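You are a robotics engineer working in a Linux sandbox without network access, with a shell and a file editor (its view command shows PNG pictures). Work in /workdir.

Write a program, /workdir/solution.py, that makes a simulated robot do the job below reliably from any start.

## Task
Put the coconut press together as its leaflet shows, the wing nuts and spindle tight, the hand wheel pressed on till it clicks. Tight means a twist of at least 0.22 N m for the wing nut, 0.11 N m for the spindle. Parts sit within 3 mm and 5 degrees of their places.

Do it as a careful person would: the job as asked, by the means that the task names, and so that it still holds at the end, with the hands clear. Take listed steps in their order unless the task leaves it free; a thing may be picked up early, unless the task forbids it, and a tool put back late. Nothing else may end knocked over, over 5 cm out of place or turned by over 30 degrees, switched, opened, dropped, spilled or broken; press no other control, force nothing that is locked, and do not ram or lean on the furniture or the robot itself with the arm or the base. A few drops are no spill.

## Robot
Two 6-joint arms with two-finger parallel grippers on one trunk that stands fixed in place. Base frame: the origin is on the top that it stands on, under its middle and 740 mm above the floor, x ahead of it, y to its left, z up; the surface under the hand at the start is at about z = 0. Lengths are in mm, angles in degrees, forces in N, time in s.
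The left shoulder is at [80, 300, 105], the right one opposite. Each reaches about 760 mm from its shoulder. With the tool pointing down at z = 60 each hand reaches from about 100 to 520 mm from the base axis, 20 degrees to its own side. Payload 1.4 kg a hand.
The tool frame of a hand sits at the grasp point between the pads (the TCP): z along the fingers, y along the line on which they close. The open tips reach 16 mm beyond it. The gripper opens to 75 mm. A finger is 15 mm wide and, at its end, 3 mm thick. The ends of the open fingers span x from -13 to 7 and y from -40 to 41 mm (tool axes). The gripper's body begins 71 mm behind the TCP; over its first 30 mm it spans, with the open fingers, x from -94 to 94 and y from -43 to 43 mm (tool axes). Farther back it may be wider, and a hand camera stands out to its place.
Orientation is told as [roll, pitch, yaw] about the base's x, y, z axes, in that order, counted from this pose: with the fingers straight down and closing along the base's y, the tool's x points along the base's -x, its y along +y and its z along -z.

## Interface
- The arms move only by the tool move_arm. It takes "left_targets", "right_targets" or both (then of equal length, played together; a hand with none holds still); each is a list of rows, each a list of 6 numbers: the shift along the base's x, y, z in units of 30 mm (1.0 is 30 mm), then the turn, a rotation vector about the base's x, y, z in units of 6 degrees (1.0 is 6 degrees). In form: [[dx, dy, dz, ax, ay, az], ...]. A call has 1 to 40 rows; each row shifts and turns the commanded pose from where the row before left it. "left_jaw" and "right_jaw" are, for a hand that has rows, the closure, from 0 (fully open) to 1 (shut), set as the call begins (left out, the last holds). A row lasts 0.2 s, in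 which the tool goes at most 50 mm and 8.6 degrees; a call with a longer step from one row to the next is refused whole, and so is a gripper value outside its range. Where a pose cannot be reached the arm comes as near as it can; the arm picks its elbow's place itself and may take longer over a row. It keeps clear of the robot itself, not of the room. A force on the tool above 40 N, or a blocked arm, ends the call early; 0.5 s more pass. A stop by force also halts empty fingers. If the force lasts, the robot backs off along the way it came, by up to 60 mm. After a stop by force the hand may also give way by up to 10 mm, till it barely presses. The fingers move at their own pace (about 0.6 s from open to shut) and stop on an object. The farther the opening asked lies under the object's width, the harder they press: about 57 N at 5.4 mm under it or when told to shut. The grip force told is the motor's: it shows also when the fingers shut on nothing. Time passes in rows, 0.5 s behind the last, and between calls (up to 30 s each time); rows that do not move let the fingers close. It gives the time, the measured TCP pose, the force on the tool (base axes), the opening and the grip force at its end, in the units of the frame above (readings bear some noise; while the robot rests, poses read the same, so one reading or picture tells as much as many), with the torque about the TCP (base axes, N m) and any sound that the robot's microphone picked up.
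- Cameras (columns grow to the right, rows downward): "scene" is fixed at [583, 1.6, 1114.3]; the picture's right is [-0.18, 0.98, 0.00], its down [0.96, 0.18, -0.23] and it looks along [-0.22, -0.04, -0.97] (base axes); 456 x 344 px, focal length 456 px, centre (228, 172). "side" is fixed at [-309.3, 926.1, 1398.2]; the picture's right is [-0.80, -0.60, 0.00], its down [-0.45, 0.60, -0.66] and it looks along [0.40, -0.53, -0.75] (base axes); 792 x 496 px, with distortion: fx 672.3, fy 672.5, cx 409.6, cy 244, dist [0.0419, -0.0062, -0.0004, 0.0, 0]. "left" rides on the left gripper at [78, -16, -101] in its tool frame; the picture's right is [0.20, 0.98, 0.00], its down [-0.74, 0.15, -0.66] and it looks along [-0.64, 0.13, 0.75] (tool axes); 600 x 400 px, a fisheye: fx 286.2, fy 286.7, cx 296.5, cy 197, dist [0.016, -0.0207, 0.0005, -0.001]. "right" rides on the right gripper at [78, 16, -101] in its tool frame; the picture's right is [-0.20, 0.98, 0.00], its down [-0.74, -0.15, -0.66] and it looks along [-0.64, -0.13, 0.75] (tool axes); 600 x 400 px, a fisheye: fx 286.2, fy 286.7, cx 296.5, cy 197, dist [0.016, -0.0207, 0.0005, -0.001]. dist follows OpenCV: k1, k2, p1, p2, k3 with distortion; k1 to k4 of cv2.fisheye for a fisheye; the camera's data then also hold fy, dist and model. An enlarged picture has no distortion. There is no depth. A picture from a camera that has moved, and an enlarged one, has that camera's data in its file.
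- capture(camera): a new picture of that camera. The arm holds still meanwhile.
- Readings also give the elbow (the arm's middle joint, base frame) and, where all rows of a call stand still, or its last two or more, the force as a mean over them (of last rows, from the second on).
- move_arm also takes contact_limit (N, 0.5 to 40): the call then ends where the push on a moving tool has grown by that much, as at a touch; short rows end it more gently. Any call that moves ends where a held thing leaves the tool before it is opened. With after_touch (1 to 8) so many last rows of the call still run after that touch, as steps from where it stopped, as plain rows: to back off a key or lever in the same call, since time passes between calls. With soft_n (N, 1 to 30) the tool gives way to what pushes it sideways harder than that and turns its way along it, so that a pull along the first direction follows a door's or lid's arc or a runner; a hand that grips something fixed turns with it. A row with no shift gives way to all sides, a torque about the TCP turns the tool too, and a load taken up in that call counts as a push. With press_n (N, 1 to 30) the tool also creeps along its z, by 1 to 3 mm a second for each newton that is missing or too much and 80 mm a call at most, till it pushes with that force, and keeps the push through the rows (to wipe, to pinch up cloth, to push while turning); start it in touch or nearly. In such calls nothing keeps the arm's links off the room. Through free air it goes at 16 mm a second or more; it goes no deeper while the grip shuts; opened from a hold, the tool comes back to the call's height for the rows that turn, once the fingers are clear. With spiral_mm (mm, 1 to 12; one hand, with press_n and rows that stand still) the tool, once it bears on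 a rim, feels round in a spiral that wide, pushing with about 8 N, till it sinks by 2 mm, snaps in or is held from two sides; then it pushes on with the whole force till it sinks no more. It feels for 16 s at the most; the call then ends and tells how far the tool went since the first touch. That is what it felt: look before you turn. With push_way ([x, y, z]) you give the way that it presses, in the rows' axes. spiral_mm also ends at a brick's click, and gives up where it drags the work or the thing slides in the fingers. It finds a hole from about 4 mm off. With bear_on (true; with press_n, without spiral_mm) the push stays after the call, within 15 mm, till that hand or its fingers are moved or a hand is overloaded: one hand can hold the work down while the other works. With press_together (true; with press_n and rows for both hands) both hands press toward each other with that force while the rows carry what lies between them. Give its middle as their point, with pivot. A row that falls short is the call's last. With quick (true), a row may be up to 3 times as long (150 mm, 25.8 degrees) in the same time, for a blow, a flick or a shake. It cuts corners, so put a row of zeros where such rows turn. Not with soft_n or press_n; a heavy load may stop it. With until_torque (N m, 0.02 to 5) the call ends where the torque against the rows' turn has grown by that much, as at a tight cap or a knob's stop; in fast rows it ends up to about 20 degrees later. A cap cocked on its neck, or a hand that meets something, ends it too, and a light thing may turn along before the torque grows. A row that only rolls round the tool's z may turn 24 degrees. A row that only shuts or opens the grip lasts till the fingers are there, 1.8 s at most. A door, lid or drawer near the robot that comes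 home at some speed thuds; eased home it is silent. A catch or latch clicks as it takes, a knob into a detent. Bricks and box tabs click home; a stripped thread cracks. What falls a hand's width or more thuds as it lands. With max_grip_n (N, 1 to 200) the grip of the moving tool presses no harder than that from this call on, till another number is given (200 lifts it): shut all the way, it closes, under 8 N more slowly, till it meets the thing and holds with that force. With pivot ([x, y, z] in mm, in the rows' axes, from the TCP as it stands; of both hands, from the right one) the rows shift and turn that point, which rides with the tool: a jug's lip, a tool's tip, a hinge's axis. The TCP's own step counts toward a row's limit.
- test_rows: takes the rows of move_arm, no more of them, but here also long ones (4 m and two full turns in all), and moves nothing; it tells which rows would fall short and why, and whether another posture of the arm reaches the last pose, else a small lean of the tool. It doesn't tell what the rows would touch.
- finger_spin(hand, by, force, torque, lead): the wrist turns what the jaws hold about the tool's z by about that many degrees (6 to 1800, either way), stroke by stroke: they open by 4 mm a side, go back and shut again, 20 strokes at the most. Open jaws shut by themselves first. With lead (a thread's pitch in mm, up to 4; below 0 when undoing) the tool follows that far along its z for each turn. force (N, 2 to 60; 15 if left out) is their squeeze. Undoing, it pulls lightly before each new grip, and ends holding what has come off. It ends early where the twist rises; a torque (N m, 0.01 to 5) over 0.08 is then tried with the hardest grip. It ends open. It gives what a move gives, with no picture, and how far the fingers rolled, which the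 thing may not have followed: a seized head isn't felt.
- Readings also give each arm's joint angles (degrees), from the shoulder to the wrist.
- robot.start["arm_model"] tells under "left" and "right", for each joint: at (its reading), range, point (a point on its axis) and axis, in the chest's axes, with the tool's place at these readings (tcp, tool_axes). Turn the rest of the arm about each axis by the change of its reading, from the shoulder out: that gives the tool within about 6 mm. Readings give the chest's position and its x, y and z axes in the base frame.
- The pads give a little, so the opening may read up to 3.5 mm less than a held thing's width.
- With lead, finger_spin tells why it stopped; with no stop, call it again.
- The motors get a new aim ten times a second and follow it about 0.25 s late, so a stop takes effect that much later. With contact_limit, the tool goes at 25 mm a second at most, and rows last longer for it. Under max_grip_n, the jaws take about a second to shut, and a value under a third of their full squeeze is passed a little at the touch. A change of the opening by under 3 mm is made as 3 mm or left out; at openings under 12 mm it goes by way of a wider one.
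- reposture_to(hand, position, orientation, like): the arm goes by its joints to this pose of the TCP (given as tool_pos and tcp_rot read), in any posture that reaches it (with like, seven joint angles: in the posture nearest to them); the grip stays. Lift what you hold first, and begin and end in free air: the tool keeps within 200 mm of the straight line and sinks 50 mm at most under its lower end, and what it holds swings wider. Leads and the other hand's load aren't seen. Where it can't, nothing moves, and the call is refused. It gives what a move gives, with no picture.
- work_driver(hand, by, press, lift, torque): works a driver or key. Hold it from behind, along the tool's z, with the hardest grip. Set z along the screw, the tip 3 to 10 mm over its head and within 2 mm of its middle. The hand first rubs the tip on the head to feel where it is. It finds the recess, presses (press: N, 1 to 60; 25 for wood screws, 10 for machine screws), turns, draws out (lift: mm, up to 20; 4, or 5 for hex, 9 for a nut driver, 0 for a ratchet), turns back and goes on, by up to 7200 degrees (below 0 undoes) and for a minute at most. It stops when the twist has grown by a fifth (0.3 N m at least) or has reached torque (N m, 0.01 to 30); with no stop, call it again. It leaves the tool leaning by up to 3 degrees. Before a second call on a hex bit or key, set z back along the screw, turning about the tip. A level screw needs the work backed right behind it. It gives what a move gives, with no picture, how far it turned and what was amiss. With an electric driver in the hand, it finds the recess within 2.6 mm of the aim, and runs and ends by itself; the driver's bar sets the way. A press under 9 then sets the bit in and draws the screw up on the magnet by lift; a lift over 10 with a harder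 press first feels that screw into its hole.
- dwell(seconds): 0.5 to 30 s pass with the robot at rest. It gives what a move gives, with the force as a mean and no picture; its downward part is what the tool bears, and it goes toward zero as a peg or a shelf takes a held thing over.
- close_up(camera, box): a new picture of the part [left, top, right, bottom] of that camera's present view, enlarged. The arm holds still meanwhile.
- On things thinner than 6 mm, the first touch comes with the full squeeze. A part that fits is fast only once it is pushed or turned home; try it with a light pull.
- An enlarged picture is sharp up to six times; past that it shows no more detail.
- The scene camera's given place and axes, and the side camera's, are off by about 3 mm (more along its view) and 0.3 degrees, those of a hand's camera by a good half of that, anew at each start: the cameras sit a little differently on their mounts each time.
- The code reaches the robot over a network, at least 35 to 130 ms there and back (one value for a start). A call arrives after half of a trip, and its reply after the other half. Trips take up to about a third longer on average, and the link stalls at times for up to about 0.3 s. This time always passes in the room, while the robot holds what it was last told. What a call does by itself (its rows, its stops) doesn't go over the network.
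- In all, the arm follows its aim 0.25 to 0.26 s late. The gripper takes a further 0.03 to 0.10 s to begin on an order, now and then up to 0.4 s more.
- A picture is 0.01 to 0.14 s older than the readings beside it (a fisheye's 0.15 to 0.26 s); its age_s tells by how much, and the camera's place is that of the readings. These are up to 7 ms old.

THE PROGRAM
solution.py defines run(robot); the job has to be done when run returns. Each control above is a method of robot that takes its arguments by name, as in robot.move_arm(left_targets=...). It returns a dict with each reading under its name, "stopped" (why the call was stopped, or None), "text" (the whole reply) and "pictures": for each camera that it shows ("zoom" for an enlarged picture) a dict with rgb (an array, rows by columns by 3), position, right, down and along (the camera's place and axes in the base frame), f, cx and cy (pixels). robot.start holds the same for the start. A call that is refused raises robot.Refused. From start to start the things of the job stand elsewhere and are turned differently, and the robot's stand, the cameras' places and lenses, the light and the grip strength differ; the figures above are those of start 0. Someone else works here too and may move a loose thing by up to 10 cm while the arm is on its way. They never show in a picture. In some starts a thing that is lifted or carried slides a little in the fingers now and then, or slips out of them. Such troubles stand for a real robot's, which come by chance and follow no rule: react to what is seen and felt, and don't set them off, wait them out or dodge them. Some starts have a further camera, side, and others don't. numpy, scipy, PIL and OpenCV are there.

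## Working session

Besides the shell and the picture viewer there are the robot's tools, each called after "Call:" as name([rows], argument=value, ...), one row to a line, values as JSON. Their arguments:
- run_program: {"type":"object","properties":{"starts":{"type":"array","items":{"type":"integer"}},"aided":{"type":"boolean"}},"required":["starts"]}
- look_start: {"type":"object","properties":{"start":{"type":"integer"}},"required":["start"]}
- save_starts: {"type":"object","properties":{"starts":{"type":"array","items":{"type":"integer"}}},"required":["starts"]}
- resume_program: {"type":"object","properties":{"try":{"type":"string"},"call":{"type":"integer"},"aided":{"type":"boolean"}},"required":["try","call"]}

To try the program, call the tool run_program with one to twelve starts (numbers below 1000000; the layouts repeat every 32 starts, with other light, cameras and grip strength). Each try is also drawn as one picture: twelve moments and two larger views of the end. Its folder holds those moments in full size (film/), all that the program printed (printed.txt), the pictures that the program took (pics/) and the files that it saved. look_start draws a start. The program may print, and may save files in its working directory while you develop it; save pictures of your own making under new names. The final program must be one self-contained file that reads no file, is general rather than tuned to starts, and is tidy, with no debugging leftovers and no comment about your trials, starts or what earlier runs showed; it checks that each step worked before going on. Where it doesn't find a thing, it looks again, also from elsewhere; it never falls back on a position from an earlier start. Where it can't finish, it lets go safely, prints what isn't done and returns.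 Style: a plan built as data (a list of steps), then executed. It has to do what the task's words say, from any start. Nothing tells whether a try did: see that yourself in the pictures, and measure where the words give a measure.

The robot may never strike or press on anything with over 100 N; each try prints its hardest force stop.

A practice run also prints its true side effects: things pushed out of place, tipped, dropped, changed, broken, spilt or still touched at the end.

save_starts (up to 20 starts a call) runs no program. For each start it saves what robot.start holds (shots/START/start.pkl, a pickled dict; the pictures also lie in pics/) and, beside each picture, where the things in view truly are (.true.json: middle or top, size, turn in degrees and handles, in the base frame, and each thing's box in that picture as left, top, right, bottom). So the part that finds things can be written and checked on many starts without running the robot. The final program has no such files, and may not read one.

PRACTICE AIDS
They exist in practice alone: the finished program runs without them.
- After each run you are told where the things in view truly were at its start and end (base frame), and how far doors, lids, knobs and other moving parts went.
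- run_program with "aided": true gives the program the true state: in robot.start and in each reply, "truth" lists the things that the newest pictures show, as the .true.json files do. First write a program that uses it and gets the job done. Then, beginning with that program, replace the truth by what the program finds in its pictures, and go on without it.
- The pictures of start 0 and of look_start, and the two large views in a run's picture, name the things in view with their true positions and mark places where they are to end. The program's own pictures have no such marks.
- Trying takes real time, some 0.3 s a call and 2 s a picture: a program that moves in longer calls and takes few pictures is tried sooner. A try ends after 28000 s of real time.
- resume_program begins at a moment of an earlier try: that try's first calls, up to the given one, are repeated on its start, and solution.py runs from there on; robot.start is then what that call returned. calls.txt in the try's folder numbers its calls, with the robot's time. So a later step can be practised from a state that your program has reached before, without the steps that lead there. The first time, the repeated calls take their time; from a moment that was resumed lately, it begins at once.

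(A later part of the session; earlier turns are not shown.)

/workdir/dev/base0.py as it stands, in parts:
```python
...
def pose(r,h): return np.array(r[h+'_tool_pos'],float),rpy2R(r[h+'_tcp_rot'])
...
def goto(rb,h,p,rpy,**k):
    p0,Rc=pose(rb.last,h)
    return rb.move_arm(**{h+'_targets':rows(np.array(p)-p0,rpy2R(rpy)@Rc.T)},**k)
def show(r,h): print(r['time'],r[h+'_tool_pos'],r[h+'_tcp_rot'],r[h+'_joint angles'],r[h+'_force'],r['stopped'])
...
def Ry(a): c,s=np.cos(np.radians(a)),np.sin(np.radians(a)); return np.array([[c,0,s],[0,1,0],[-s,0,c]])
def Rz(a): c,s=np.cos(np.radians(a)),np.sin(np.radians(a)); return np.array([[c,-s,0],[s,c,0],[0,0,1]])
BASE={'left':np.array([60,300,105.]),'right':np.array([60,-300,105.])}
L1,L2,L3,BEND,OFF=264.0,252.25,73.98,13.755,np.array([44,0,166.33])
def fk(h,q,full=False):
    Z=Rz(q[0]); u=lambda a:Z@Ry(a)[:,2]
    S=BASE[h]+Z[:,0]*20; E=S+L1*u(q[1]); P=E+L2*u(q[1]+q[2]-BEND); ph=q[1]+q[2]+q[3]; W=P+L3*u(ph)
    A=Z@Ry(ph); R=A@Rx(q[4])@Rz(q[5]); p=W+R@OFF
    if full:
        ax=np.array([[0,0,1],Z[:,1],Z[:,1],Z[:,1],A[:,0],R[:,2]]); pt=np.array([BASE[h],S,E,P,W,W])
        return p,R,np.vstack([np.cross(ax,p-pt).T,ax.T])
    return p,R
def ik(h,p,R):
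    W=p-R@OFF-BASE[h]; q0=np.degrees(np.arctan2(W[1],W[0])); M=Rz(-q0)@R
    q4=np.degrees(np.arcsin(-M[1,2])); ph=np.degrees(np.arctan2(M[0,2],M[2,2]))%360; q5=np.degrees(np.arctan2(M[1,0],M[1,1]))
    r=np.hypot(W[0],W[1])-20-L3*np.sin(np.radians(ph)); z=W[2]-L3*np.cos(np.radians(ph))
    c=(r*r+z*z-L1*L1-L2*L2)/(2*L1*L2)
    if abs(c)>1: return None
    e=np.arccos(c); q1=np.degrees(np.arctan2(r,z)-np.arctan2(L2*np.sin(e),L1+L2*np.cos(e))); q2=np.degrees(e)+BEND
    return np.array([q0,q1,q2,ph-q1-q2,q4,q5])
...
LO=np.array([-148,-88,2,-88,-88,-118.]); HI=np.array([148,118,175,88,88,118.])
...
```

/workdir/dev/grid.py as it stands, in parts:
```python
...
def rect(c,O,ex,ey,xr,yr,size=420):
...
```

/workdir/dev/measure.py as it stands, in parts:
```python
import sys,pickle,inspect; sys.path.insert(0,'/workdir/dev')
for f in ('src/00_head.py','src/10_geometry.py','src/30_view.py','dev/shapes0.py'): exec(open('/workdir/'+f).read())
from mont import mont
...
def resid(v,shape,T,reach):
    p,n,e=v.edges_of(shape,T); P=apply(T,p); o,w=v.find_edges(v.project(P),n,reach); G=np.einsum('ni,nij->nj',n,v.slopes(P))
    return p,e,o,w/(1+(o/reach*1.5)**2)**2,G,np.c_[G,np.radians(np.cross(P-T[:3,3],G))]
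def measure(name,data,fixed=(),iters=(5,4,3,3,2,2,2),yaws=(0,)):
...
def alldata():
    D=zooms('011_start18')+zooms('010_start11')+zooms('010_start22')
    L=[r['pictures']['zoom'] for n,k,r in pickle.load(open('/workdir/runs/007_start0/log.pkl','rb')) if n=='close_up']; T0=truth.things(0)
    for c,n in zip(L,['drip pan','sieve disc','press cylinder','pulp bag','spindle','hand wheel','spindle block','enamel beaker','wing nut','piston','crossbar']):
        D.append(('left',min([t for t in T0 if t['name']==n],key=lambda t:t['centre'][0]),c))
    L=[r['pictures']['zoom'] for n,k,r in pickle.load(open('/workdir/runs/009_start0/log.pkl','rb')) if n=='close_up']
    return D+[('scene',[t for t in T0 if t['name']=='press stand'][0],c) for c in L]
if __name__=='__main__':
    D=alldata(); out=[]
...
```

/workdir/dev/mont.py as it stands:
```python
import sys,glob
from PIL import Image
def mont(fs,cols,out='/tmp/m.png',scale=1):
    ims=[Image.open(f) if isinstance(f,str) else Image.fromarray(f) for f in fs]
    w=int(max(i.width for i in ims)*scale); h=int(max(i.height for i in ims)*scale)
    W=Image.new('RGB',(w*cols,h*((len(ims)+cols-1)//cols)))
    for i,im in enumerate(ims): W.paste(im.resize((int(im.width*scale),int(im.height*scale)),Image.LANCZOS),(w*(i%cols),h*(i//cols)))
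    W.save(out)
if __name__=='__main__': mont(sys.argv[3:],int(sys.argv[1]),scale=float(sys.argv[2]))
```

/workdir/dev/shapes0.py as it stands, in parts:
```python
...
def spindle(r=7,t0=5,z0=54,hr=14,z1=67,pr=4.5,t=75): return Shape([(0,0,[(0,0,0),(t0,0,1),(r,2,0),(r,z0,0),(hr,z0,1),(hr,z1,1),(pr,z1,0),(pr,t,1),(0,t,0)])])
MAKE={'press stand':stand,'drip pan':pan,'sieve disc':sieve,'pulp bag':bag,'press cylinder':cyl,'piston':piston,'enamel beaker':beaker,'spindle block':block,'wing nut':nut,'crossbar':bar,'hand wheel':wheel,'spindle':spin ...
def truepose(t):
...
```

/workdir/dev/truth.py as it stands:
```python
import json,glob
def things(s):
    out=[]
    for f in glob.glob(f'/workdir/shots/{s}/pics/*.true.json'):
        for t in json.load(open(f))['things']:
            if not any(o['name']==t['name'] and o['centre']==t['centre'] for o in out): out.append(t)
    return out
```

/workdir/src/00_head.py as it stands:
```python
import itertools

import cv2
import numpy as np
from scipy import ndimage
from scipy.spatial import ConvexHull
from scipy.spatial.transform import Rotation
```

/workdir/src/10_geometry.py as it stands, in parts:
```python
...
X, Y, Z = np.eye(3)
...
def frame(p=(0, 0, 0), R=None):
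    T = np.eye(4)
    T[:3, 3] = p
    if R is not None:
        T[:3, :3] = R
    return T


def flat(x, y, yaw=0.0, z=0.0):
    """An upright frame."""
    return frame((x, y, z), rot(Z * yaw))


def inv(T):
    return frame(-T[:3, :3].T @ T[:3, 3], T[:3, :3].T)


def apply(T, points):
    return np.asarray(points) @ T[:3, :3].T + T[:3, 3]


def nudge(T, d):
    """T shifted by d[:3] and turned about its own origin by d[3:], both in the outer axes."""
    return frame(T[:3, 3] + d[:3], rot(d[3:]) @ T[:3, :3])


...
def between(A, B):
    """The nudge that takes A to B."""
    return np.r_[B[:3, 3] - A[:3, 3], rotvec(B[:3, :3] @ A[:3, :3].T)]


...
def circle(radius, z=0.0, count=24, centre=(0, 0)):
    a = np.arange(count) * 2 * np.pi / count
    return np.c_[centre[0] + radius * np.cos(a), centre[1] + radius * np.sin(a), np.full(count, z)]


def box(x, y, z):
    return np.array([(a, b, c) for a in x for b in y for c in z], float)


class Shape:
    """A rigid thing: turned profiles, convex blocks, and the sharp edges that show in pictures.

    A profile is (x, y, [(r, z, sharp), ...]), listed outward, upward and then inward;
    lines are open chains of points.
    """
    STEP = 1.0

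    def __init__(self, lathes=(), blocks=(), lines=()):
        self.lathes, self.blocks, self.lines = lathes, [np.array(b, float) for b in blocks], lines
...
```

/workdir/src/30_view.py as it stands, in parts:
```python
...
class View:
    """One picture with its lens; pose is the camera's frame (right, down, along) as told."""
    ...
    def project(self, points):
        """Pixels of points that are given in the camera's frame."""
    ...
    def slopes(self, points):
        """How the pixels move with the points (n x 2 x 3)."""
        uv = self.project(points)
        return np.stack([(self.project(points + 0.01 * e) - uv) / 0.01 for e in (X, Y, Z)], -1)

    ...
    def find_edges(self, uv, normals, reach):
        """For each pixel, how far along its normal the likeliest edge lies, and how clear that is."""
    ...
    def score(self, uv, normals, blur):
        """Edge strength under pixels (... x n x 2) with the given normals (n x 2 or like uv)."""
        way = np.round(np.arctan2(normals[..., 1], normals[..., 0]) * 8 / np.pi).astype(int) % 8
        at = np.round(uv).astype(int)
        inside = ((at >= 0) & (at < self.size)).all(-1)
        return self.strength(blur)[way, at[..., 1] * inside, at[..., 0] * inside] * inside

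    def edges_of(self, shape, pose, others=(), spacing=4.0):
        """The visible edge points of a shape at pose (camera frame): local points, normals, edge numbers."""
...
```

View /tmp/m.png

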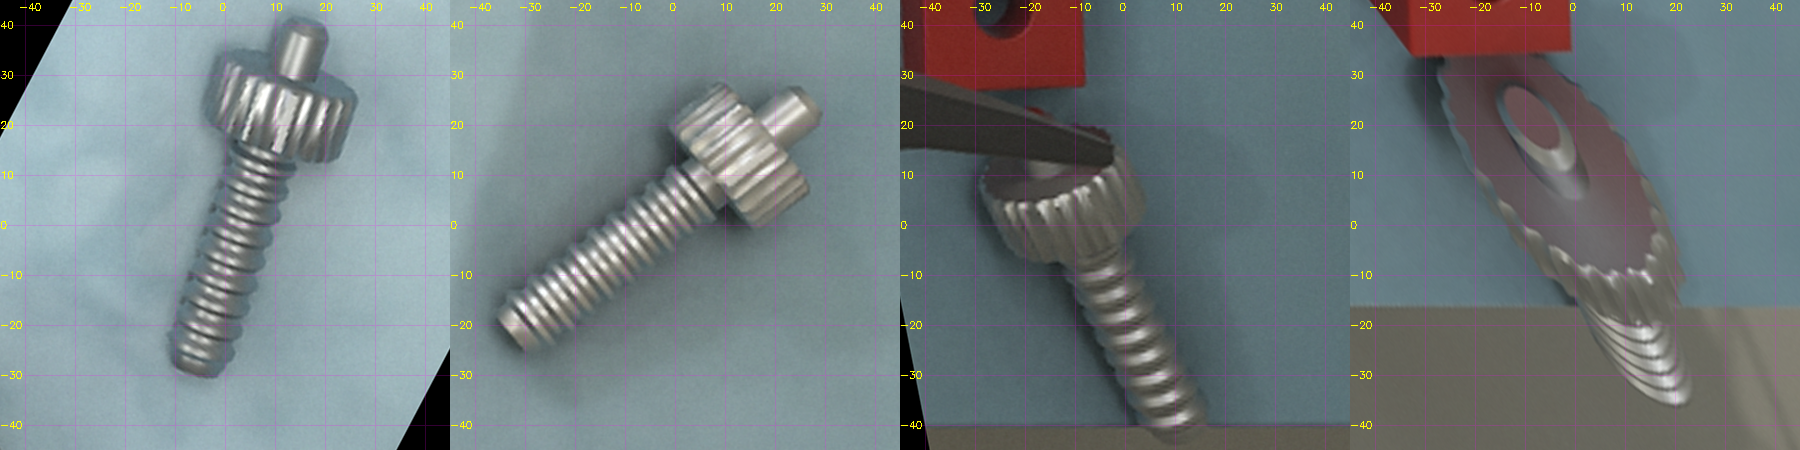

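```bash
cd /workdir && cat > /tmp/a.py <<'EOF'
import sys; sys.path.insert(0,'/workdir/dev')
import measure as M
from measure import *
D=[d for d in alldata() if d[1]['name']=='spindle' and d[0]!='side']
for d,a in zip(D,(73,38,115,38)): d[1]['yaw']=a
def sp(r=6.6,t0=5,z0=50,hr=13.7,z1=64,pr=4.8,t=75,tr=3.8): return Shape([(0,0,[(0,0,0),(t0,0,1),(r,2,0),(r,z0,0),(hr,z0,1),(hr,z1,1),(pr,z1,0),(pr,t-1,0),(tr,t,1),(0,t,0)])])
MAKE['spindle']=sp
mont(measure('spindle',D,yaws=(0,)),4)
EOF
python3 /tmp/a.py
cat > src/20_parts.py <<'EOF'
# ---------------------------------------------------------------- the parts' shapes

def loop(points):
    return list(points) + [points[0]]


def rectangle(x, y, z):
    return loop([(x[0], y[0], z), (x[1], y[0], z), (x[1], y[1], z), (x[0], y[1], z)])


def turned(*profile):
    return Shape([(0, 0, profile)])


DECK, SHOULDER, STUD_TOP, POST_X = 52.0, 156.0, 182.0, 90.0
RING_Y, PLATE = -104.5, 4.0
CORNERS = list(itertools.product((-1, 1), repeat=2))


def make_stand():
    """Origin on the table midway between the posts; the beaker's ring lies along -y."""
    posts = [(s * POST_X, 0, [(9, DECK, 1), (9, SHOULDER, 1), (4.9, SHOULDER, 0), (4.9, STUD_TOP - 1, 0),
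                              (3.9, STUD_TOP, 1), (0, STUD_TOP, 0)]) for s in (-1, 1)]
    pegs = [(50 * a, 50 * b, [(3.6, DECK, 1), (3.6, DECK + 7, 0), (1.2, DECK + 13, 0), (0, DECK + 13, 0)])
            for a, b in CORNERS]
    ring = [(0, RING_Y, [(27, PLATE, 1), (27, 9.5, 0), (24.2, 9.5, 1), (24.2, PLATE, 1)])]
    wood, plate = ((-111.3, 111.3), (-75.2, 75.2)), ((-114.3, 114.3), (-137.3, 78.8))
    lines = [rectangle(*wood, DECK - 0.4), rectangle(*wood, PLATE + 0.5), rectangle(*plate, PLATE - 0.6)]
    lines += [[(111 * a, 75 * b, PLATE), (111 * a, 75 * b, DECK)] for a, b in CORNERS]
    return Shape(posts + pegs + ring, [box(*wood, (PLATE, DECK - 0.4)), box(*plate, (0, PLATE - 0.6))], lines)


def make_pan():
    """The spout points along -y."""
    dish = [(0, 0, 0), (66, 0, 1), (66, 19, 1), (63, 19, 1), (63, 2.7, 1), (4, 2.7, 1), (4, 7.5, 0),
            (2, 10.5, 0), (0, 10.5, 0)]
    studs = [(x, y, [(2.9, 2.7, 1), (2.9, 7.5, 0), (1, 12.5, 0)]) for x, y, _ in circle(52.2, 0, 6)]
    lines = [[(10.5 * s, -66, z), (10.5 * s, -97.8, z)] for s in (-1, 1) for z in (0, 11.6)]
    lines.append([(-10.5, -97.8, 11.6), (-10.5, -97.8, 0), (10.5, -97.8, 0), (10.5, -97.8, 11.6)])
    return Shape([(0, 0, dish)] + studs, [box((-10.5, 10.5), (-97.8, -65), (0, 11.6))], lines)


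def make_crossbar():
    size = ((-106, 106), (-16, 16))
    boss = (0, 0, [(14.2, 11.6, 1), (14.2, 21.6, 1), (8.2, 21.6, 1), (7.2, 20.6, 0), (7.2, 12, 0)])
    holes = [(s * POST_X, 0, [(5.6, 11.6, 1), (5.6, 11.2, 0)]) for s in (-1, 1)]
    lines = [rectangle(*size, z) for z in (0, 11.6)]
    lines += [[(106 * a, 16 * b, 0), (106 * a, 16 * b, 11.6)] for a, b in CORNERS]
    return Shape([boss] + holes, [box(*size, (0, 11.6))], lines)


def make_nut():
    """The wings lie along x."""
    wing = ((10.4, 3.8), (19.9, 8.2), (22.1, 20.9), (20.6, 23.7), (14.1, 23.7), (10.4, 15.9))
    faces = [[(s * x, y, z) for x, z in wing] for s in (-1, 1) for y in (-2, 2)]
    hub = [(5.3, 0, 0), (10.4, 0, 1), (10.4, 15.9, 1), (5.3, 15.9, 1), (5.3, 0, 0)]
    return Shape([(0, 0, hub)], [faces[0] + faces[1], faces[2] + faces[3]], faces)


def make_wheel():
    """Six lobes, one of them along x."""
    a = np.arange(49) * np.pi / 24
    r = 25 + 1.8 * np.cos(6 * a)
    rims = [np.c_[r * np.cos(a), r * np.sin(a), np.full(49, z)] for z in (14, 24.3)]
    core = np.vstack([circle(r, z, 6) for r, z in ((26, 14), (26, 24.3))])
    return Shape([(0, 0, [(0, 0, 0), (11.4, 0, 1), (11.4, 14, 0)])], [core], rims)


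SHAPES = {
    "stand": make_stand(),
    "pan": make_pan(),
    "crossbar": make_crossbar(),
    "nut": make_nut(),
    "wheel": make_wheel(),
    "beaker": turned((0, 0, 0), (22.6, 0, 1), (25.6, 36, 0), (26.2, 36, 1), (26.2, 38.3, 1), (24, 38.3, 1),
                     (24, 36, 1), (21, 2, 0), (0, 2, 0)),
    "sieve": turned((0, 0, 0), (43, 0, 1), (43, 3.6, 1), (8, 3.6, 1), (8, 18, 1), (5, 21, 1), (0, 21, 0)),
    "bag": turned((0, 0, 0), (35.6, 0, 1), (40.3, 5, 0), (41.3, 22, 0), (40.3, 40, 1), (32.5, 47.4, 0),
                  (10.7, 51.5, 1), (10.7, 53, 0), (12.6, 65, 1), (0, 65, 0)),
    "cylinder": turned((45, 0, 0), (48, 1.4, 1), (47, 3, 0), (47, 85, 0), (48, 86.4, 1), (45, 87.1, 1), (45, 0, 1)),
    "piston": turned((0, 0, 0), (43.3, 0, 1), (43.5, 26, 1), (12, 26, 1), (12, 43.5, 0), (10.3, 46, 1), (0, 46, 0)),
    "block": turned((0, 0, 0), (32, 0, 1), (32, 28, 1), (8.2, 28, 1), (7.4, 27, 0), (7.4, 2, 0)),
    "spindle": turned((0, 0, 0), (5, 0, 1), (6.6, 2, 0), (6.6, 50, 0), (13.7, 50, 1), (13.7, 64, 1), (4.8, 64, 0),
                      (4.8, 74, 0), (3.8, 75, 1), (0, 75, 0)),
}
EOF
cat > dev/campose.py <<'EOF'
import sys,pickle; sys.path.insert(0,'/workdir/dev')
for f in ('src/00_head.py','src/10_geometry.py','src/20_parts.py','src/30_view.py'): exec(open('/workdir/'+f).read())
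import base0,truth
from mont import mont
np.set_printoptions(precision=2,suppress=True,linewidth=200)
NM={'press stand':'stand','drip pan':'pan','sieve disc':'sieve','pulp bag':'bag','press cylinder':'cylinder','piston':'piston','enamel beaker':'beaker','spindle block':'block','wing nut':'nut','crossbar':'crossbar'}
def truepose(t):
    T=flat(*t['centre'][:2],t['yaw'])
    return T@frame((0,{'press stand':29.25,'drip pan':16}.get(t['name'],0),0))
def gather(v,C,B,grip):
    W=[];N=[];I=[]; Ci=inv(C); placed=[(s,Ci@T) for s,T in B]
    for i,(s,T) in enumerate(placed):
        p,n,e=v.edges_of(s,T,placed[:i]+placed[i+1:],3); u=v.project(apply(T,p)).round().astype(int); k=~grip[u[:,1],u[:,0]]
        W.append(apply(B[i][1],p[k])); N.append(n[k]); I.append(np.full(k.sum(),i))
    return np.vstack(W),np.vstack(N),np.concatenate(I)
def jac(v,C,W):
    P=apply(inv(C),W); G=v.slopes(P)@C[:3,:3].T
    return v.project(P),-np.concatenate([G,np.radians(np.cross((W-C[:3,3])[:,None],G))],2)
def solve(v,B,grip):
    C=v.pose; rng=np.random.default_rng(0); sd=np.array([5,5,5,3,3,3.])
    for blur,k,cnt in ((7,1,6000),(4,.3,3000),(2,.12,2000)):
        W,N,I=gather(v,C,B,grip); W,N=W[::2],N[::2]; u,J=jac(v,C,W); d=rng.normal(size=(cnt,6))*sd*k; d[0]=0
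        s=v.score(u+np.einsum('nij,kj->kni',J,d),N,blur).mean(1); C=nudge(C,d[np.argsort(-s)[:3]].mean(0))
    for reach in (3,2,2,1.5,1.5):
        W,N,I=gather(v,C,B,grip); u,J=jac(v,C,W); o,w=v.find_edges(u,N,reach); w=w/(1+(o/reach*1.5)**2)**2; A=np.einsum('ni,nij->nj',N,J)
        H=A.T@(A*w[:,None]); C=nudge(C,np.linalg.solve(H+np.eye(6)*.01,A.T@(w*o)))
    return C,H,w.mean(),v.project(apply(inv(C),W))
if __name__=='__main__':
    B=[(SHAPES[NM[t['name']]],truepose(t)) for t in truth.things(0) if t['name'] in NM]
    L=pickle.load(open('/workdir/runs/009_start0/log.pkl','rb')); out=[]; ims=[]
    grip={h:ndimage.binary_dilation(np.percentile([r['pictures'][h]['rgb'].max(2) for n,k,r in L if n=='capture' and k['camera']==h],80,axis=0)<70,iterations=4) for h in('left','right')}
    prevq={}
    for n,k,r in L:
        if n=='move_arm': last=r
        if n=='capture':
            h=k['camera']; v=View(r['pictures'][h],h); C,H,q,uv=solve(v,B,grip[h]); T=frame(*base0.pose(last,h))
            out.append((h,T,v.pose,C,H,q)); im=v.rgb.copy(); uv=uv.round().astype(int).clip(0,[599,399]); im[uv[:,1],uv[:,0]]=(255,0,255); ims.append(im)
            if len(out)%3==0: print(h,'%.2f'%q,base0.ik(h,T[:3,3],T[:3,:3]).round(),between(T,C@inv(v.pose)@T))
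    print(np.round([o[5] for o in out],2))
    pickle.dump(out,open('/workdir/dev/cams0.pkl','wb')); mont([ims[i] for i in (0,25)],2,'/tmp/m2.png')
EOF
time python3 dev/campose.py
```

```text
spindle 2 r=6.7, t0=4.7?, z0=50.0, hr=13.2, z1=63.9, pr=4.6, t=74.9, tr=3.5?
left 0.56 [-45.  30.  42.  83.   8. -17.] [-4.   -8.96  7.09 -2.84 -1.35 -1.44]
left 0.58 [-40.  13.  71.  61.   5. -31.] [-5.46 -7.8  10.28 -2.41 -1.62 -1.97]
left 0.56 [-47.  16.  54.  78. -15. -54.] [-5.6  -9.54  8.72 -2.57 -0.98 -1.55]
left 0.46 [-40.  22.  56.  79.   7.  22.] [-1.36 -8.82  5.73 -3.05 -1.45 -1.4 ]
left 0.56 [-70.   7.  72.  76. -29.  -2.] [-12.95 -10.21   2.05  -3.11  -0.26  -1.64]
left 0.52 [-28.  23.  60.  71.  29. -28.] [-2.13 -3.59  8.63 -2.44 -2.46 -1.23]
left 0.50 [-56.  24.  56.  75. -31.  21.] [ -7.5  -10.35   2.99  -2.19  -0.33  -1.46]
right 0.52 [57. -8. 94. 57. 17.  1.] [-3.94  3.03 -0.5   1.09  0.61  0.07]
right 0.56 [ 28.  14.  66.  76. -10.  14.] [-0.93  3.6   2.4   1.09 -0.03 -0.6 ]
right 0.52 [ 56.   3.  76.  81.  22. -24.] [-3.79  2.75 -1.08  1.49  0.59 -0.81]
right 0.53 [ 29.  19.  65.  78. -30.  31.] [-2.01  2.61  2.1   0.79 -0.23 -0.62]
right 0.53 [ 19.   0.  88.  74. -29.  40.] [-0.92  1.78  2.89  0.98 -0.48 -0.54]
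right 0.56 [ 34.  -4.  74.  83.   7. -23.] [-2.89  4.34  1.47  1.57  0.05 -0.09]
right 0.55 [21. -6. 88. 73. -5.  6.] [-2.22  3.31  1.84  1.72 -0.49 -0.37]
[0.56 0.56 0.56 0.54 0.53 0.58 0.55 0.57 0.56 0.51 0.53 0.46 0.52 0.56 0.56 0.55 0.55 0.52 0.52 0.54 0.5  0.55 0.51 0.52 0.51 0.59 0.56 0.51 0.53 0.52 0.52 0.53 0.53 0.58 0.53 0.53 0.55 0.56 0.56
 0.55 0.62 0.55 0.53 0.55]
real	0m23.282s
user	0m21.592s
sys	0m1.796s
```

```bash
cd /workdir && cat > dev/errfit.py <<'EOF'
import sys,pickle; sys.path.insert(0,'/workdir/dev')
for f in ('src/00_head.py','src/10_geometry.py'): exec(open('/workdir/'+f).read())
import base0
np.set_printoptions(precision=2,suppress=True,linewidth=200)
D=pickle.load(open('/workdir/dev/cams0.pkl','rb'))
def grav(h,q):
    p,R,J=base0.fk(h,q,True); g=np.array([0,0,-9.81e-3]); c=p+R@[-35,0,-110]
    tau=J.T@np.r_[g*1.0,np.cross(c-p,g*1.0)]
    s=lambda a:np.sin(np.radians(a)); fo=s(q[1]+q[2]-13.755); up=s(q[1])
    tau[2]+=9.81e-3*(1.0*170*fo); tau[1]+=9.81e-3*(1.0*(170*fo+264*up)+1.5*132*up)
    return tau
for h in('left','right'):
    S=[d for d in D if d[0]==h]; rowsA=[]; Y=[]; prev=None
    for _,T,C0,C,H,qq in S:
        q=base0.ik(h,T[:3,3],T[:3,:3]); J=base0.fk(h,q,True)[2]; r=C0[:3,3]-T[:3,3]
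        Jc=np.vstack([np.radians(J[:3]+np.cross(J[3:].T,r).T),J[3:]]); tau=grav(h,q); dirn=np.sign(q-prev) if prev is not None else 0*q; prev=q
        M=np.zeros((6,6)); M[:3,:3]=M[3:,3:]=C0[:3,:3]
        Bs=np.eye(6); Bs[:3,3:]=np.radians(np.cross(np.eye(3),C0[:3,3]-base0.BASE[h]).T)
        u=lambda a:np.r_[base0.Rz(q[0])@base0.Ry(a)[:,2],0,0,0]
        rowsA.append(dict(off=(Jc,3),mount=(M*[2,2,2,.2,.2,.2],1),sag=(Jc*tau,.5),back=(Jc*np.tanh(tau/.03),.5),dirn=(Jc*dirn,.5),base=(Bs*[2,2,2,.3,.3,.3],1),link=(np.c_[u(q[1]),u(q[1]+q[2]-13.7),u(q[1:4].sum())],2),gain=(Jc*q/100,1)))
        Y.append(between(C0,C))
    for keys in (['off','mount'],['off','mount','sag'],['off','mount','back'],['off','mount','dirn'],['off','mount','base'],['off','mount','sag','base'],['off','mount','sag','back','dirn'],['off','mount','sag','back','dirn','base'],['off','mount','sag','back','dirn','base','link','gain']):
        A=[np.hstack([r[k][0] for k in keys]) for r in rowsA]; sg=np.concatenate([np.full(rowsA[0][k][0].shape[1],rowsA[0][k][1]) for k in keys])
        Wt=[np.linalg.inv(np.linalg.inv(s[4]*.1)+np.diag([.2,.2,.2,.05,.05,.05])**2) for s in S]
        x=np.linalg.solve(sum(a.T@w@a for a,w in zip(A,Wt))+np.diag(1/sg**2),sum(a.T@w@y for a,w,y in zip(A,Wt,Y)))
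        res=np.array([y-a@x for a,y in zip(A,Y)]); print(h,'+'.join(keys),res.std(0),'chi %.1f'%np.mean([r@w@r for r,w in zip(res,Wt)]))
        if len(keys)==6:
            i=0
            for k in keys: n=rowsA[0][k][0].shape[1]; print('    ',k,x[i:i+n]); i+=n
print(grav(h,q))
EOF
python3 dev/errfit.py
```

```text
left off+mount [1.43 1.51 1.83 0.24 0.33 0.17] chi 36.8
left off+mount+sag [1.2  1.44 1.72 0.25 0.23 0.16] chi 26.3
left off+mount+back [1.42 1.57 1.88 0.26 0.35 0.14] chi 36.2
left off+mount+dirn [1.49 1.4  1.74 0.23 0.26 0.14] chi 30.9
left off+mount+base [1.09 0.92 1.64 0.2  0.28 0.13] chi 10.7
left off+mount+sag+base [1.   0.83 1.72 0.17 0.25 0.13] chi 9.8
left off+mount+sag+back+dirn [1.27 1.32 1.69 0.23 0.24 0.11] chi 21.1
left off+mount+sag+back+dirn+base [1.02 0.8  1.71 0.16 0.24 0.1 ] chi 5.6
     off [ 0.4   0.4  -0.4  -3.03  2.06  1.21]
     mount [ 0.01  0.74 -0.95 -0.4   0.04  0.06]
     sag [ 0.    0.09 -0.01  0.08  0.6  -0.1 ]
     back [ 0.    0.01 -0.01 -0.08 -0.06 -0.05]
     dirn [-0.12 -0.04 -0.01 -0.06 -0.15 -0.06]
     base [-5.97  1.29  1.78  0.15 -1.21  0.01]
left off+mount+sag+back+dirn+base+link+gain [0.93 0.69 1.49 0.13 0.21 0.09] chi 4.4
right off+mount [1.45 0.78 1.28 0.2  0.27 0.21] chi 20.2
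right off+mount+sag [1.37 0.69 1.22 0.18 0.25 0.21] chi 18.5
right off+mount+back [1.39 0.76 1.3  0.2  0.26 0.21] chi 18.4
right off+mount+dirn [1.42 0.7  1.13 0.14 0.23 0.14] chi 10.8
right off+mount+base [1.29 0.75 1.02 0.18 0.25 0.21] chi 17.6
right off+mount+sag+base [1.13 0.54 0.91 0.12 0.2  0.2 ] chi 14.5
right off+mount+sag+back+dirn [1.4  0.75 1.16 0.11 0.23 0.13] chi 8.7
right off+mount+sag+back+dirn+base [1.15 0.47 0.86 0.06 0.2  0.1 ] chi 4.7
     off [-0.28  0.94 -0.72 -1.09 -1.2   0.99]
     mount [-0.11 -0.54 -0.75  0.28  0.65  0.61]
     sag [0.   0.02 0.13 0.25 0.42 0.09]
     back [ 0.    0.03 -0.02 -0.03  0.09 -0.14]
     dirn [-0.16  0.02  0.01 -0.03 -0.16 -0.14]
     base [-1.22 -1.38  1.13 -0.32 -2.42 -0.01]
right off+mount+sag+back+dirn+base+link+gain [0.98 0.35 0.81 0.06 0.19 0.09] chi 3.4
[ 0.    2.72  4.48  0.75  0.04 -0.04]
```

```bash
cd /workdir
cat > /tmp/a.py <<'EOF'
import sys; sys.path.insert(0,'/workdir/dev')
from base0 import *
import truth
np.set_printoptions(precision=2,suppress=True,linewidth=200)
rec=pickle.load(open('runs/006_start3/rec.pkl','rb'))
for h in('left','right'):
  for mode in('full','pos3','posall'):
    A=[];Y=[]
    for c,r in rec:
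        q=ik(h,*pose(r,h)); J=fk(h,q,True)[2].copy(); J[:3]/=1000; e=q-c[h]
        if mode=='full': M=np.linalg.inv(J.T)
        elif mode=='pos3': M=np.zeros((6,6)); M[:3,:3]=np.linalg.inv(J[:3,:3].T); M[3:,3:]=np.linalg.inv(J[3:,3:].T)
        else: M=np.vstack([np.linalg.pinv(J[:3].T),np.linalg.pinv(J[3:].T)])
        A.append(np.c_[M*e,M]); Y.append(np.r_[r.get(h+'_mean force',r[h+'_force']),r[h+'_ft_torque']])
    A=np.array(A);Y=np.array(Y)
    for sl in(slice(0,3),slice(3,6)):
        a=A[:,sl].reshape(-1,12); y=Y[:,sl].ravel(); x=np.linalg.lstsq(a,y,rcond=1e-4)[0]; print(h,mode,x[:6],'res %.2f of %.2f'%(np.std(y-a@x),np.std(y)))
for s in range(32):
    for t in truth.things(s):
        if 'leaf' in t['name']: print(s,t['centre'],t['size'],t['yaw'],t['tilt'],t['foot_top_z'],[u['centre'] for u in truth.things(s) if u['name']=='spindle block'])
EOF
python3 /tmp/a.py
```

```text
left full [ 0.68  0.51  0.36 -0.24  0.04  0.13] res 2.36 of 3.42
left full [-0.01  0.   -0.01  0.04  0.06  0.08] res 0.04 of 0.09
left pos3 [ 0.98  0.73  0.65  0.   -0.   -0.  ] res 2.68 of 3.42
left pos3 [ 0.    0.   -0.    0.09  0.09  0.08] res 0.04 of 0.09
left posall [ 1.17  0.68  2.18 -0.29 -0.18 -0.28] res 2.56 of 3.42
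left posall [-0.11  0.03  0.04  0.24  0.11  0.12] res 0.04 of 0.09
right full [ 0.74  0.42  0.27 -0.25  0.15  0.06] res 2.10 of 3.03
right full [-0.06 -0.   -0.01  0.03  0.06  0.09] res 0.04 of 0.09
right pos3 [0.93 0.6  0.64 0.   0.   0.  ] res 2.29 of 3.03
right pos3 [ 0.   -0.   -0.    0.08  0.09  0.09] res 0.03 of 0.09
right posall [ 1.05  0.72  1.75 -0.   -0.22 -0.54] res 2.33 of 3.03
right posall [-0.05 -0.01  0.03  0.24  0.1   0.15] res 0.03 of 0.09
5 [644.0, 75.0, 133.0] [420.0, 193.0, 265.0] -90.0 0 [0.0, 265.0] [[310.0, -260.0, 14.0]]
6 [594.0, 75.0, 133.0] [420.0, 193.0, 265.0] -90.0 0 [0.0, 265.0] [[260.0, -260.0, 14.0]]
14 [597.0, 92.0, 133.0] [420.0, 193.0, 265.0] -90.0 0 [0.0, 265.0] [[260.0, -260.0, 14.0]]
16 [644.0, 75.0, 133.0] [420.0, 193.0, 265.0] -90.0 0 [0.0, 265.0] [[355.0, -292.0, 14.0]]
17 [644.0, 75.0, 133.0] [420.0, 193.0, 265.0] -90.0 0 [0.0, 265.0] [[310.0, -260.0, 14.0]]
18 [594.0, 125.0, 133.0] [420.0, 193.0, 265.0] -90.0 0 [0.0, 265.0] [[260.0, -210.0, 14.0]]
19 [644.0, 75.0, 133.0] [420.0, 193.0, 265.0] -90.0 0 [0.0, 265.0] [[310.0, -260.0, 14.0]]
25 [594.0, 125.0, 133.0] [420.0, 193.0, 265.0] -90.0 0 [0.0, 265.0] [[260.0, -210.0, 14.0]]
30 [647.0, 84.0, 133.0] [420.0, 193.0, 265.0] -89.0 0 [0.0, 265.0] [[310.0, -260.0, 14.0]]
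31 [594.0, 125.0, 133.0] [420.0, 193.0, 265.0] -90.0 0 [0.0, 265.0] [[260.0, -210.0, 14.0]]
```

```bash
cd /workdir && cat > /tmp/b.py <<'EOF'
import sys; sys.path.insert(0,'/workdir/dev')
from base0 import *
import truth
def ok(h,p,R,m=5):
    q=ik(h,np.array(p,float),R); return q is not None and (q>LO+m).all() and (q<HI-m).all() and q[2]>35
def span(h,p):
    best=(0,0)
    for t in range(10,51,5):
        n=sum(ok(h,p,Rz(a)@Ry(180-t)) for a in range(-180,180,10))*10
        if n>best[0]: best=(n,t)
    return '%3d@%2d'%best
def mint(h,p):
    for t in range(0,61,5):
        if any(ok(h,p,Rz(a)@Ry(180-t)) for a in range(-180,180,10)): return '%2d'%t
    return '--'
for s in range(32):
    T=truth.things(s); st=[t for t in T if t['name']=='press stand'][0]; R=Rz(st['yaw']); O=np.array(st['centre'][:2]+[0])+R@[0,29.25,0]
    o=[]
    for h in('right','left'):
        o.append(h[0]+' nuts '+' '.join(span(h,O+R@[x,0,200]) for x in(-90,90))+' spindle '+span(h,O+[0,0,245])+' cyl '+mint(h,O+[0,0,222]))
    far=lambda h,ns:' '.join(mint(h,np.array(t['centre'][:2]+[t['size'][2]+25])) for t in T if t['name'] in ns)
    print('%2d'%s,' | '.join(o),'| R picks left parts',far('right',('drip pan','sieve disc','pulp bag','press cylinder')),'| own',max(far('right',('crossbar','wing nut','hand wheel','spindle')).split()))
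EOF
python3 /tmp/b.py
```

```text
 0 r nuts 130@50 140@40 spindle 120@50 cyl 25 | l nuts 140@50  80@50 spindle 100@50 cyl 35 | R picks left parts 25 50 -- 45 | own 20
 1 r nuts 120@25 140@45 spindle 120@45 cyl 20 | l nuts  80@50   0@ 0 spindle   0@ 0 cyl 55 | R picks left parts  0 20 55  0 | own 30
 2 r nuts 120@50 140@35 spindle 120@45 cyl 25 | l nuts 140@40 120@45 spindle 120@50 cyl 25 | R picks left parts 30 55 -- 55 | own 0
 3 r nuts 130@50 140@50 spindle 120@50 cyl 25 | l nuts 130@45  50@50 spindle  80@50 cyl 40 | R picks left parts  0 55 -- 35 | own 25
 4 r nuts 130@35 140@35 spindle 120@45 cyl 20 | l nuts 130@50   0@ 0 spindle  60@50 cyl 45 | R picks left parts  0 30 -- 25 | own 25
 5 r nuts 140@35 130@50 spindle 120@45 cyl 25 | l nuts 140@50 140@40 spindle 120@45 cyl 20 | R picks left parts 35 -- -- -- | own 30
 6 r nuts 100@50 140@45 spindle 110@45 cyl 25 | l nuts 140@50 130@45 spindle 120@45 cyl 25 | R picks left parts 35 -- -- 60 | own 0
 7 r nuts 130@25 130@30 spindle 110@40 cyl 20 | l nuts   0@ 0  90@50 spindle   0@ 0 cyl 60 | R picks left parts  0 15 40 20 | own 35
 8 r nuts 110@50 140@50 spindle 120@50 cyl 30 | l nuts 140@50  50@50 spindle  80@50 cyl 40 | R picks left parts 25 60 -- 45 | own 0
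 9 r nuts 130@25 140@45 spindle 120@40 cyl 20 | l nuts  60@50   0@ 0 spindle   0@ 0 cyl -- | R picks left parts  0  0 45 20 | own 40
10 r nuts 130@30 140@45 spindle 120@45 cyl 20 | l nuts 140@50  70@50 spindle  90@50 cyl 40 | R picks left parts  0  0 -- 40 | own 35
11 r nuts 140@45 140@40 spindle 120@45 cyl 20 | l nuts  60@50   0@ 0 spindle   0@ 0 cyl -- | R picks left parts  0  0 35 30 | own 50
12 r nuts 140@35 130@40 spindle 120@45 cyl 20 | l nuts 130@25 140@40 spindle 120@40 cyl 20 | R picks left parts 30 -- -- 45 | own 0
13 r nuts 120@20 130@25 spindle 120@50 cyl 20 | l nuts 140@50 130@45 spindle 120@45 cyl 25 | R picks left parts  0 50 -- 20 | own 0
14 r nuts  90@50 130@35 spindle 110@50 cyl 30 | l nuts 140@40 130@45 spindle 130@50 cyl 25 | R picks left parts 40 -- -- -- | own 25
15 r nuts 130@50 140@35 spindle 120@45 cyl 25 | l nuts 140@45 120@50 spindle 120@50 cyl 25 | R picks left parts 25 60 -- 60 | own 0
16 r nuts 140@40 110@50 spindle 120@50 cyl 30 | l nuts 130@40 130@25 spindle 120@45 cyl 20 | R picks left parts 50 -- -- -- | own 20
17 r nuts  80@50 140@50 spindle 100@50 cyl 35 | l nuts 140@40 120@50 spindle 120@50 cyl 25 | R picks left parts 40 -- -- -- | own 30
18 r nuts  70@50 140@50 spindle 100@50 cyl 35 | l nuts 130@25 140@45 spindle 120@40 cyl 20 | R picks left parts 45 -- -- -- | own 0
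19 r nuts  70@50 130@40 spindle 100@50 cyl 35 | l nuts 140@40 120@40 spindle 120@45 cyl 25 | R picks left parts 35 -- -- -- | own 0
20 r nuts 140@50 140@35 spindle 120@45 cyl 20 | l nuts 110@50 140@45 spindle 120@50 cyl 30 | R picks left parts 20 60 -- 45 | own 0
21 r nuts 140@50 130@30 spindle 120@45 cyl 20 | l nuts   0@ 0  80@50 spindle   0@ 0 cyl 55 | R picks left parts  0  0 55 30 | own 30
22 r nuts 130@30 110@25 spindle 120@45 cyl 20 | l nuts 100@50 130@50 spindle 100@50 cyl 35 | R picks left parts  0 45 -- 30 | own 10
23 r nuts 130@25 130@40 spindle 120@45 cyl 20 | l nuts 140@35 120@40 spindle 120@45 cyl 25 | R picks left parts 20 55 -- 45 | own 20
24 r nuts 120@40 140@40 spindle 120@45 cyl 25 | l nuts 110@45   0@ 0 spindle  40@50 cyl 45 | R picks left parts 15 45 -- -- | own 35
25 r nuts 130@45 140@45 spindle 130@50 cyl 25 | l nuts 140@50 140@40 spindle 120@50 cyl 20 | R picks left parts 40 -- -- -- | own 35
26 r nuts 130@45 130@25 spindle 130@50 cyl 20 | l nuts 140@40 130@50 spindle 120@50 cyl 25 | R picks left parts 20 55 -- 50 | own 0
27 r nuts 100@50 140@45 spindle 120@50 cyl 30 | l nuts 130@45  60@50 spindle  90@50 cyl 40 | R picks left parts 25 45 60 -- | own 25
28 r nuts 140@40 100@30 spindle 110@40 cyl 20 | l nuts 120@50 130@50 spindle 100@50 cyl 35 | R picks left parts  0 40 55 25 | own 0
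29 r nuts 130@50 140@40 spindle 120@50 cyl 25 | l nuts 130@35  80@50 spindle 110@50 cyl 30 | R picks left parts  0 50 60 35 | own 0
30 r nuts 130@45  80@50 spindle 100@50 cyl 35 | l nuts 140@35 130@45 spindle 120@40 cyl 20 | R picks left parts 45 -- -- -- | own 30
31 r nuts  50@50 140@50 spindle  90@50 cyl 40 | l nuts 130@25 140@45 spindle 120@45 cyl 20 | R picks left parts 50 -- -- -- | own 0
```

```bash
cd /workdir && rm -f /tmp/m.png; cat > /tmp/a.py <<'EOF'
import sys; sys.path.insert(0,'/workdir/dev')
from grid import *
L=pickle.load(open('runs/008_start18/log.pkl','rb')); out=[]; i=0
for n,k,r in L:
    if n=='move_arm': last=r
    if n=='close_up' and k['camera']=='side' and i<3:
        p,R=pose(last,'left'); c=r['pictures']['zoom']
        if i==0: out.append(rect(c,p+R@[0,40,0],R[:,0],-R[:,2],(-170,130),(-40,260),600))
        if i==2: out.append(rect(c,p,-R[:,1],-R[:,2],(-150,150),(-40,260),600))
        i+=1
for h in('left','right'):
    im=np.median([pickle.load(open(f'shots/{s}/start.pkl','rb'))['pictures'][h]['rgb'] for s in range(12)],axis=0)
    im=(255*(im/255)**.55).astype(np.uint8)[120:400,85:515]; s=1.4; im=cv2.resize(im,None,fx=s,fy=s,interpolation=cv2.INTER_CUBIC)
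    for x in range(100,515,50): cv2.putText(im,'|%d'%x,(int((x-85)*s)-1,10),0,.35,(255,255,0))
    for y in range(150,400,50): cv2.putText(im,'-%d'%y,(0,int((y-120)*s)+3),0,.35,(255,255,0))
    out.append(im)
mont(out,2)
EOF
python3 /tmp/a.py
```

```text
(no output)
```

View /tmp/m.png

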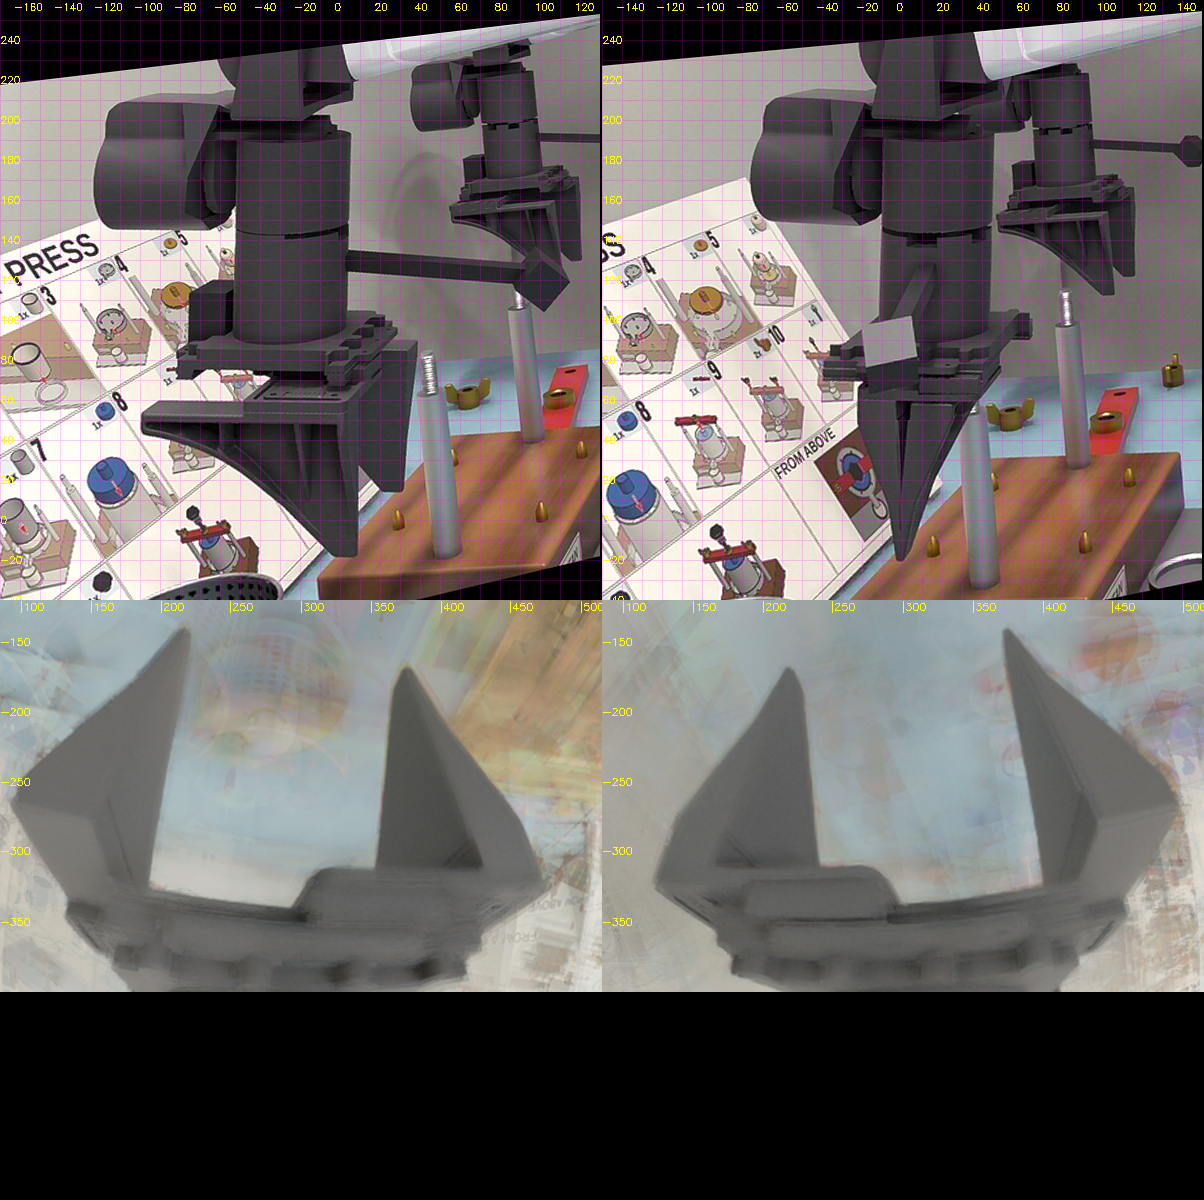

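```bash
cd /workdir && cat > /tmp/a.py <<'EOF'
import sys,pickle; sys.path.insert(0,'/workdir/dev')
for f in ('src/00_head.py','src/10_geometry.py','src/30_view.py'): exec(open('/workdir/'+f).read())
import base0
from scipy.optimize import least_squares
np.set_printoptions(precision=2,suppress=True,linewidth=200)
M={};V={}
for h in('left','right'):
    Ms=[]
    for s in range(32):
        d=pickle.load(open(f'shots/{s}/start.pkl','rb')); v=View(d['pictures'][h],h); Ms.append(inv(frame(*base0.pose(d,h)))@v.pose)
    b=np.array([between(Ms[0],m) for m in Ms]); M[h]=nudge(Ms[0],b.mean(0)); V[h]=v; print(h,M[h][:3,3],M[h][:3,:3].T.round(4).tolist(),b.std(0))
    # finger tip spread over starts
    tips=[]
    for s in range(32):
        g=pickle.load(open(f'shots/{s}/start.pkl','rb'))['pictures'][h]['rgb'].astype(float).max(2)
        x0,y0=(374,167) if h=='left' else (219,167); w=g[y0+10:y0+20,x0-25:x0+25].mean(0); m=w<(w.min()+min(w[0],w[-1]))/2; tips.append(np.flatnonzero(m).mean() if m.any() else np.nan)
    print(np.round(tips,1))
for n,a,b in (('tip-',(218,139),(219,167)),('tip+',(374,167),(373,139)),('outer-',(95,262),(123,322)),('outer+',(472,320),(496,262)),('inner-',(191,325),(240,312)),('inner+',(352,312),(400,325)),('midout-',(170,190),(178,228)),('padtop-',(215,170),(228,190))):
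    r=least_squares(lambda p:np.r_[V['left'].project(apply(inv(M['left']),p))-a,V['right'].project(apply(inv(M['right']),p))-b],[0,0,0.]); print(n,r.x,r.fun)
EOF
python3 /tmp/a.py
```

```text
left [  77.77  -16.1  -100.26] [[0.2028, 0.9792, 0.0003], [-0.7387, 0.1532, -0.6564], [-0.6429, 0.1329, 0.7544]] [0.39 0.31 0.2  0.05 0.07 0.06]
[26.  30.5 27.5 29.  27.  25.  26.  27.5 26.  26.5 23.  28.5 22.5 21.5 20.2 25.5 27.5 26.4 22.5 24.  27.5 28.5 24.5 23.5 24.  25.5 21.  22.  25.5 26.5 26.  23. ]
right [  77.98   16.22 -101.73] [[-0.203, 0.9792, 0.0004], [-0.7386, -0.1528, -0.6566], [-0.6428, -0.1336, 0.7543]] [0.95 0.63 0.15 0.06 0.06 0.06]
[23.5 19.5 20.5 28.  21.5 23.5 24.5 21.  22.  27.5 24.5 26.5 23.  35.2 22.  23.  21.  23.  24.  21.  25.  21.  21.  25.  29.5 23.5 26.  25.  24.  28.5 22.5 20. ]
tip- [  5.89 -39.13  16.05] [-0.16  0.98 -0.19 -1.05]
tip+ [ 6.46 38.73 15.21] [-0.05  0.2  -0.02 -0.19]
outer- [  4.11 -63.72 -63.12] [ -3.53  10.17   1.57 -13.04]
outer+ [  8.2   60.87 -65.11] [-0.2  -8.25  1.59  6.61]
inner- [-47.08 -38.05 -45.56] [  2.86 -12.74  -0.21  14.01]
inner+ [-51.32  39.   -43.65] [ -1.07  16.42  -2.21 -15.35]
midout- [  7.42 -48.25 -25.92] [-0.32  1.63 -0.2  -1.88]
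padtop- [-10.08 -39.44  14.44] [ 0.24 -1.34  0.21  1.44]
```

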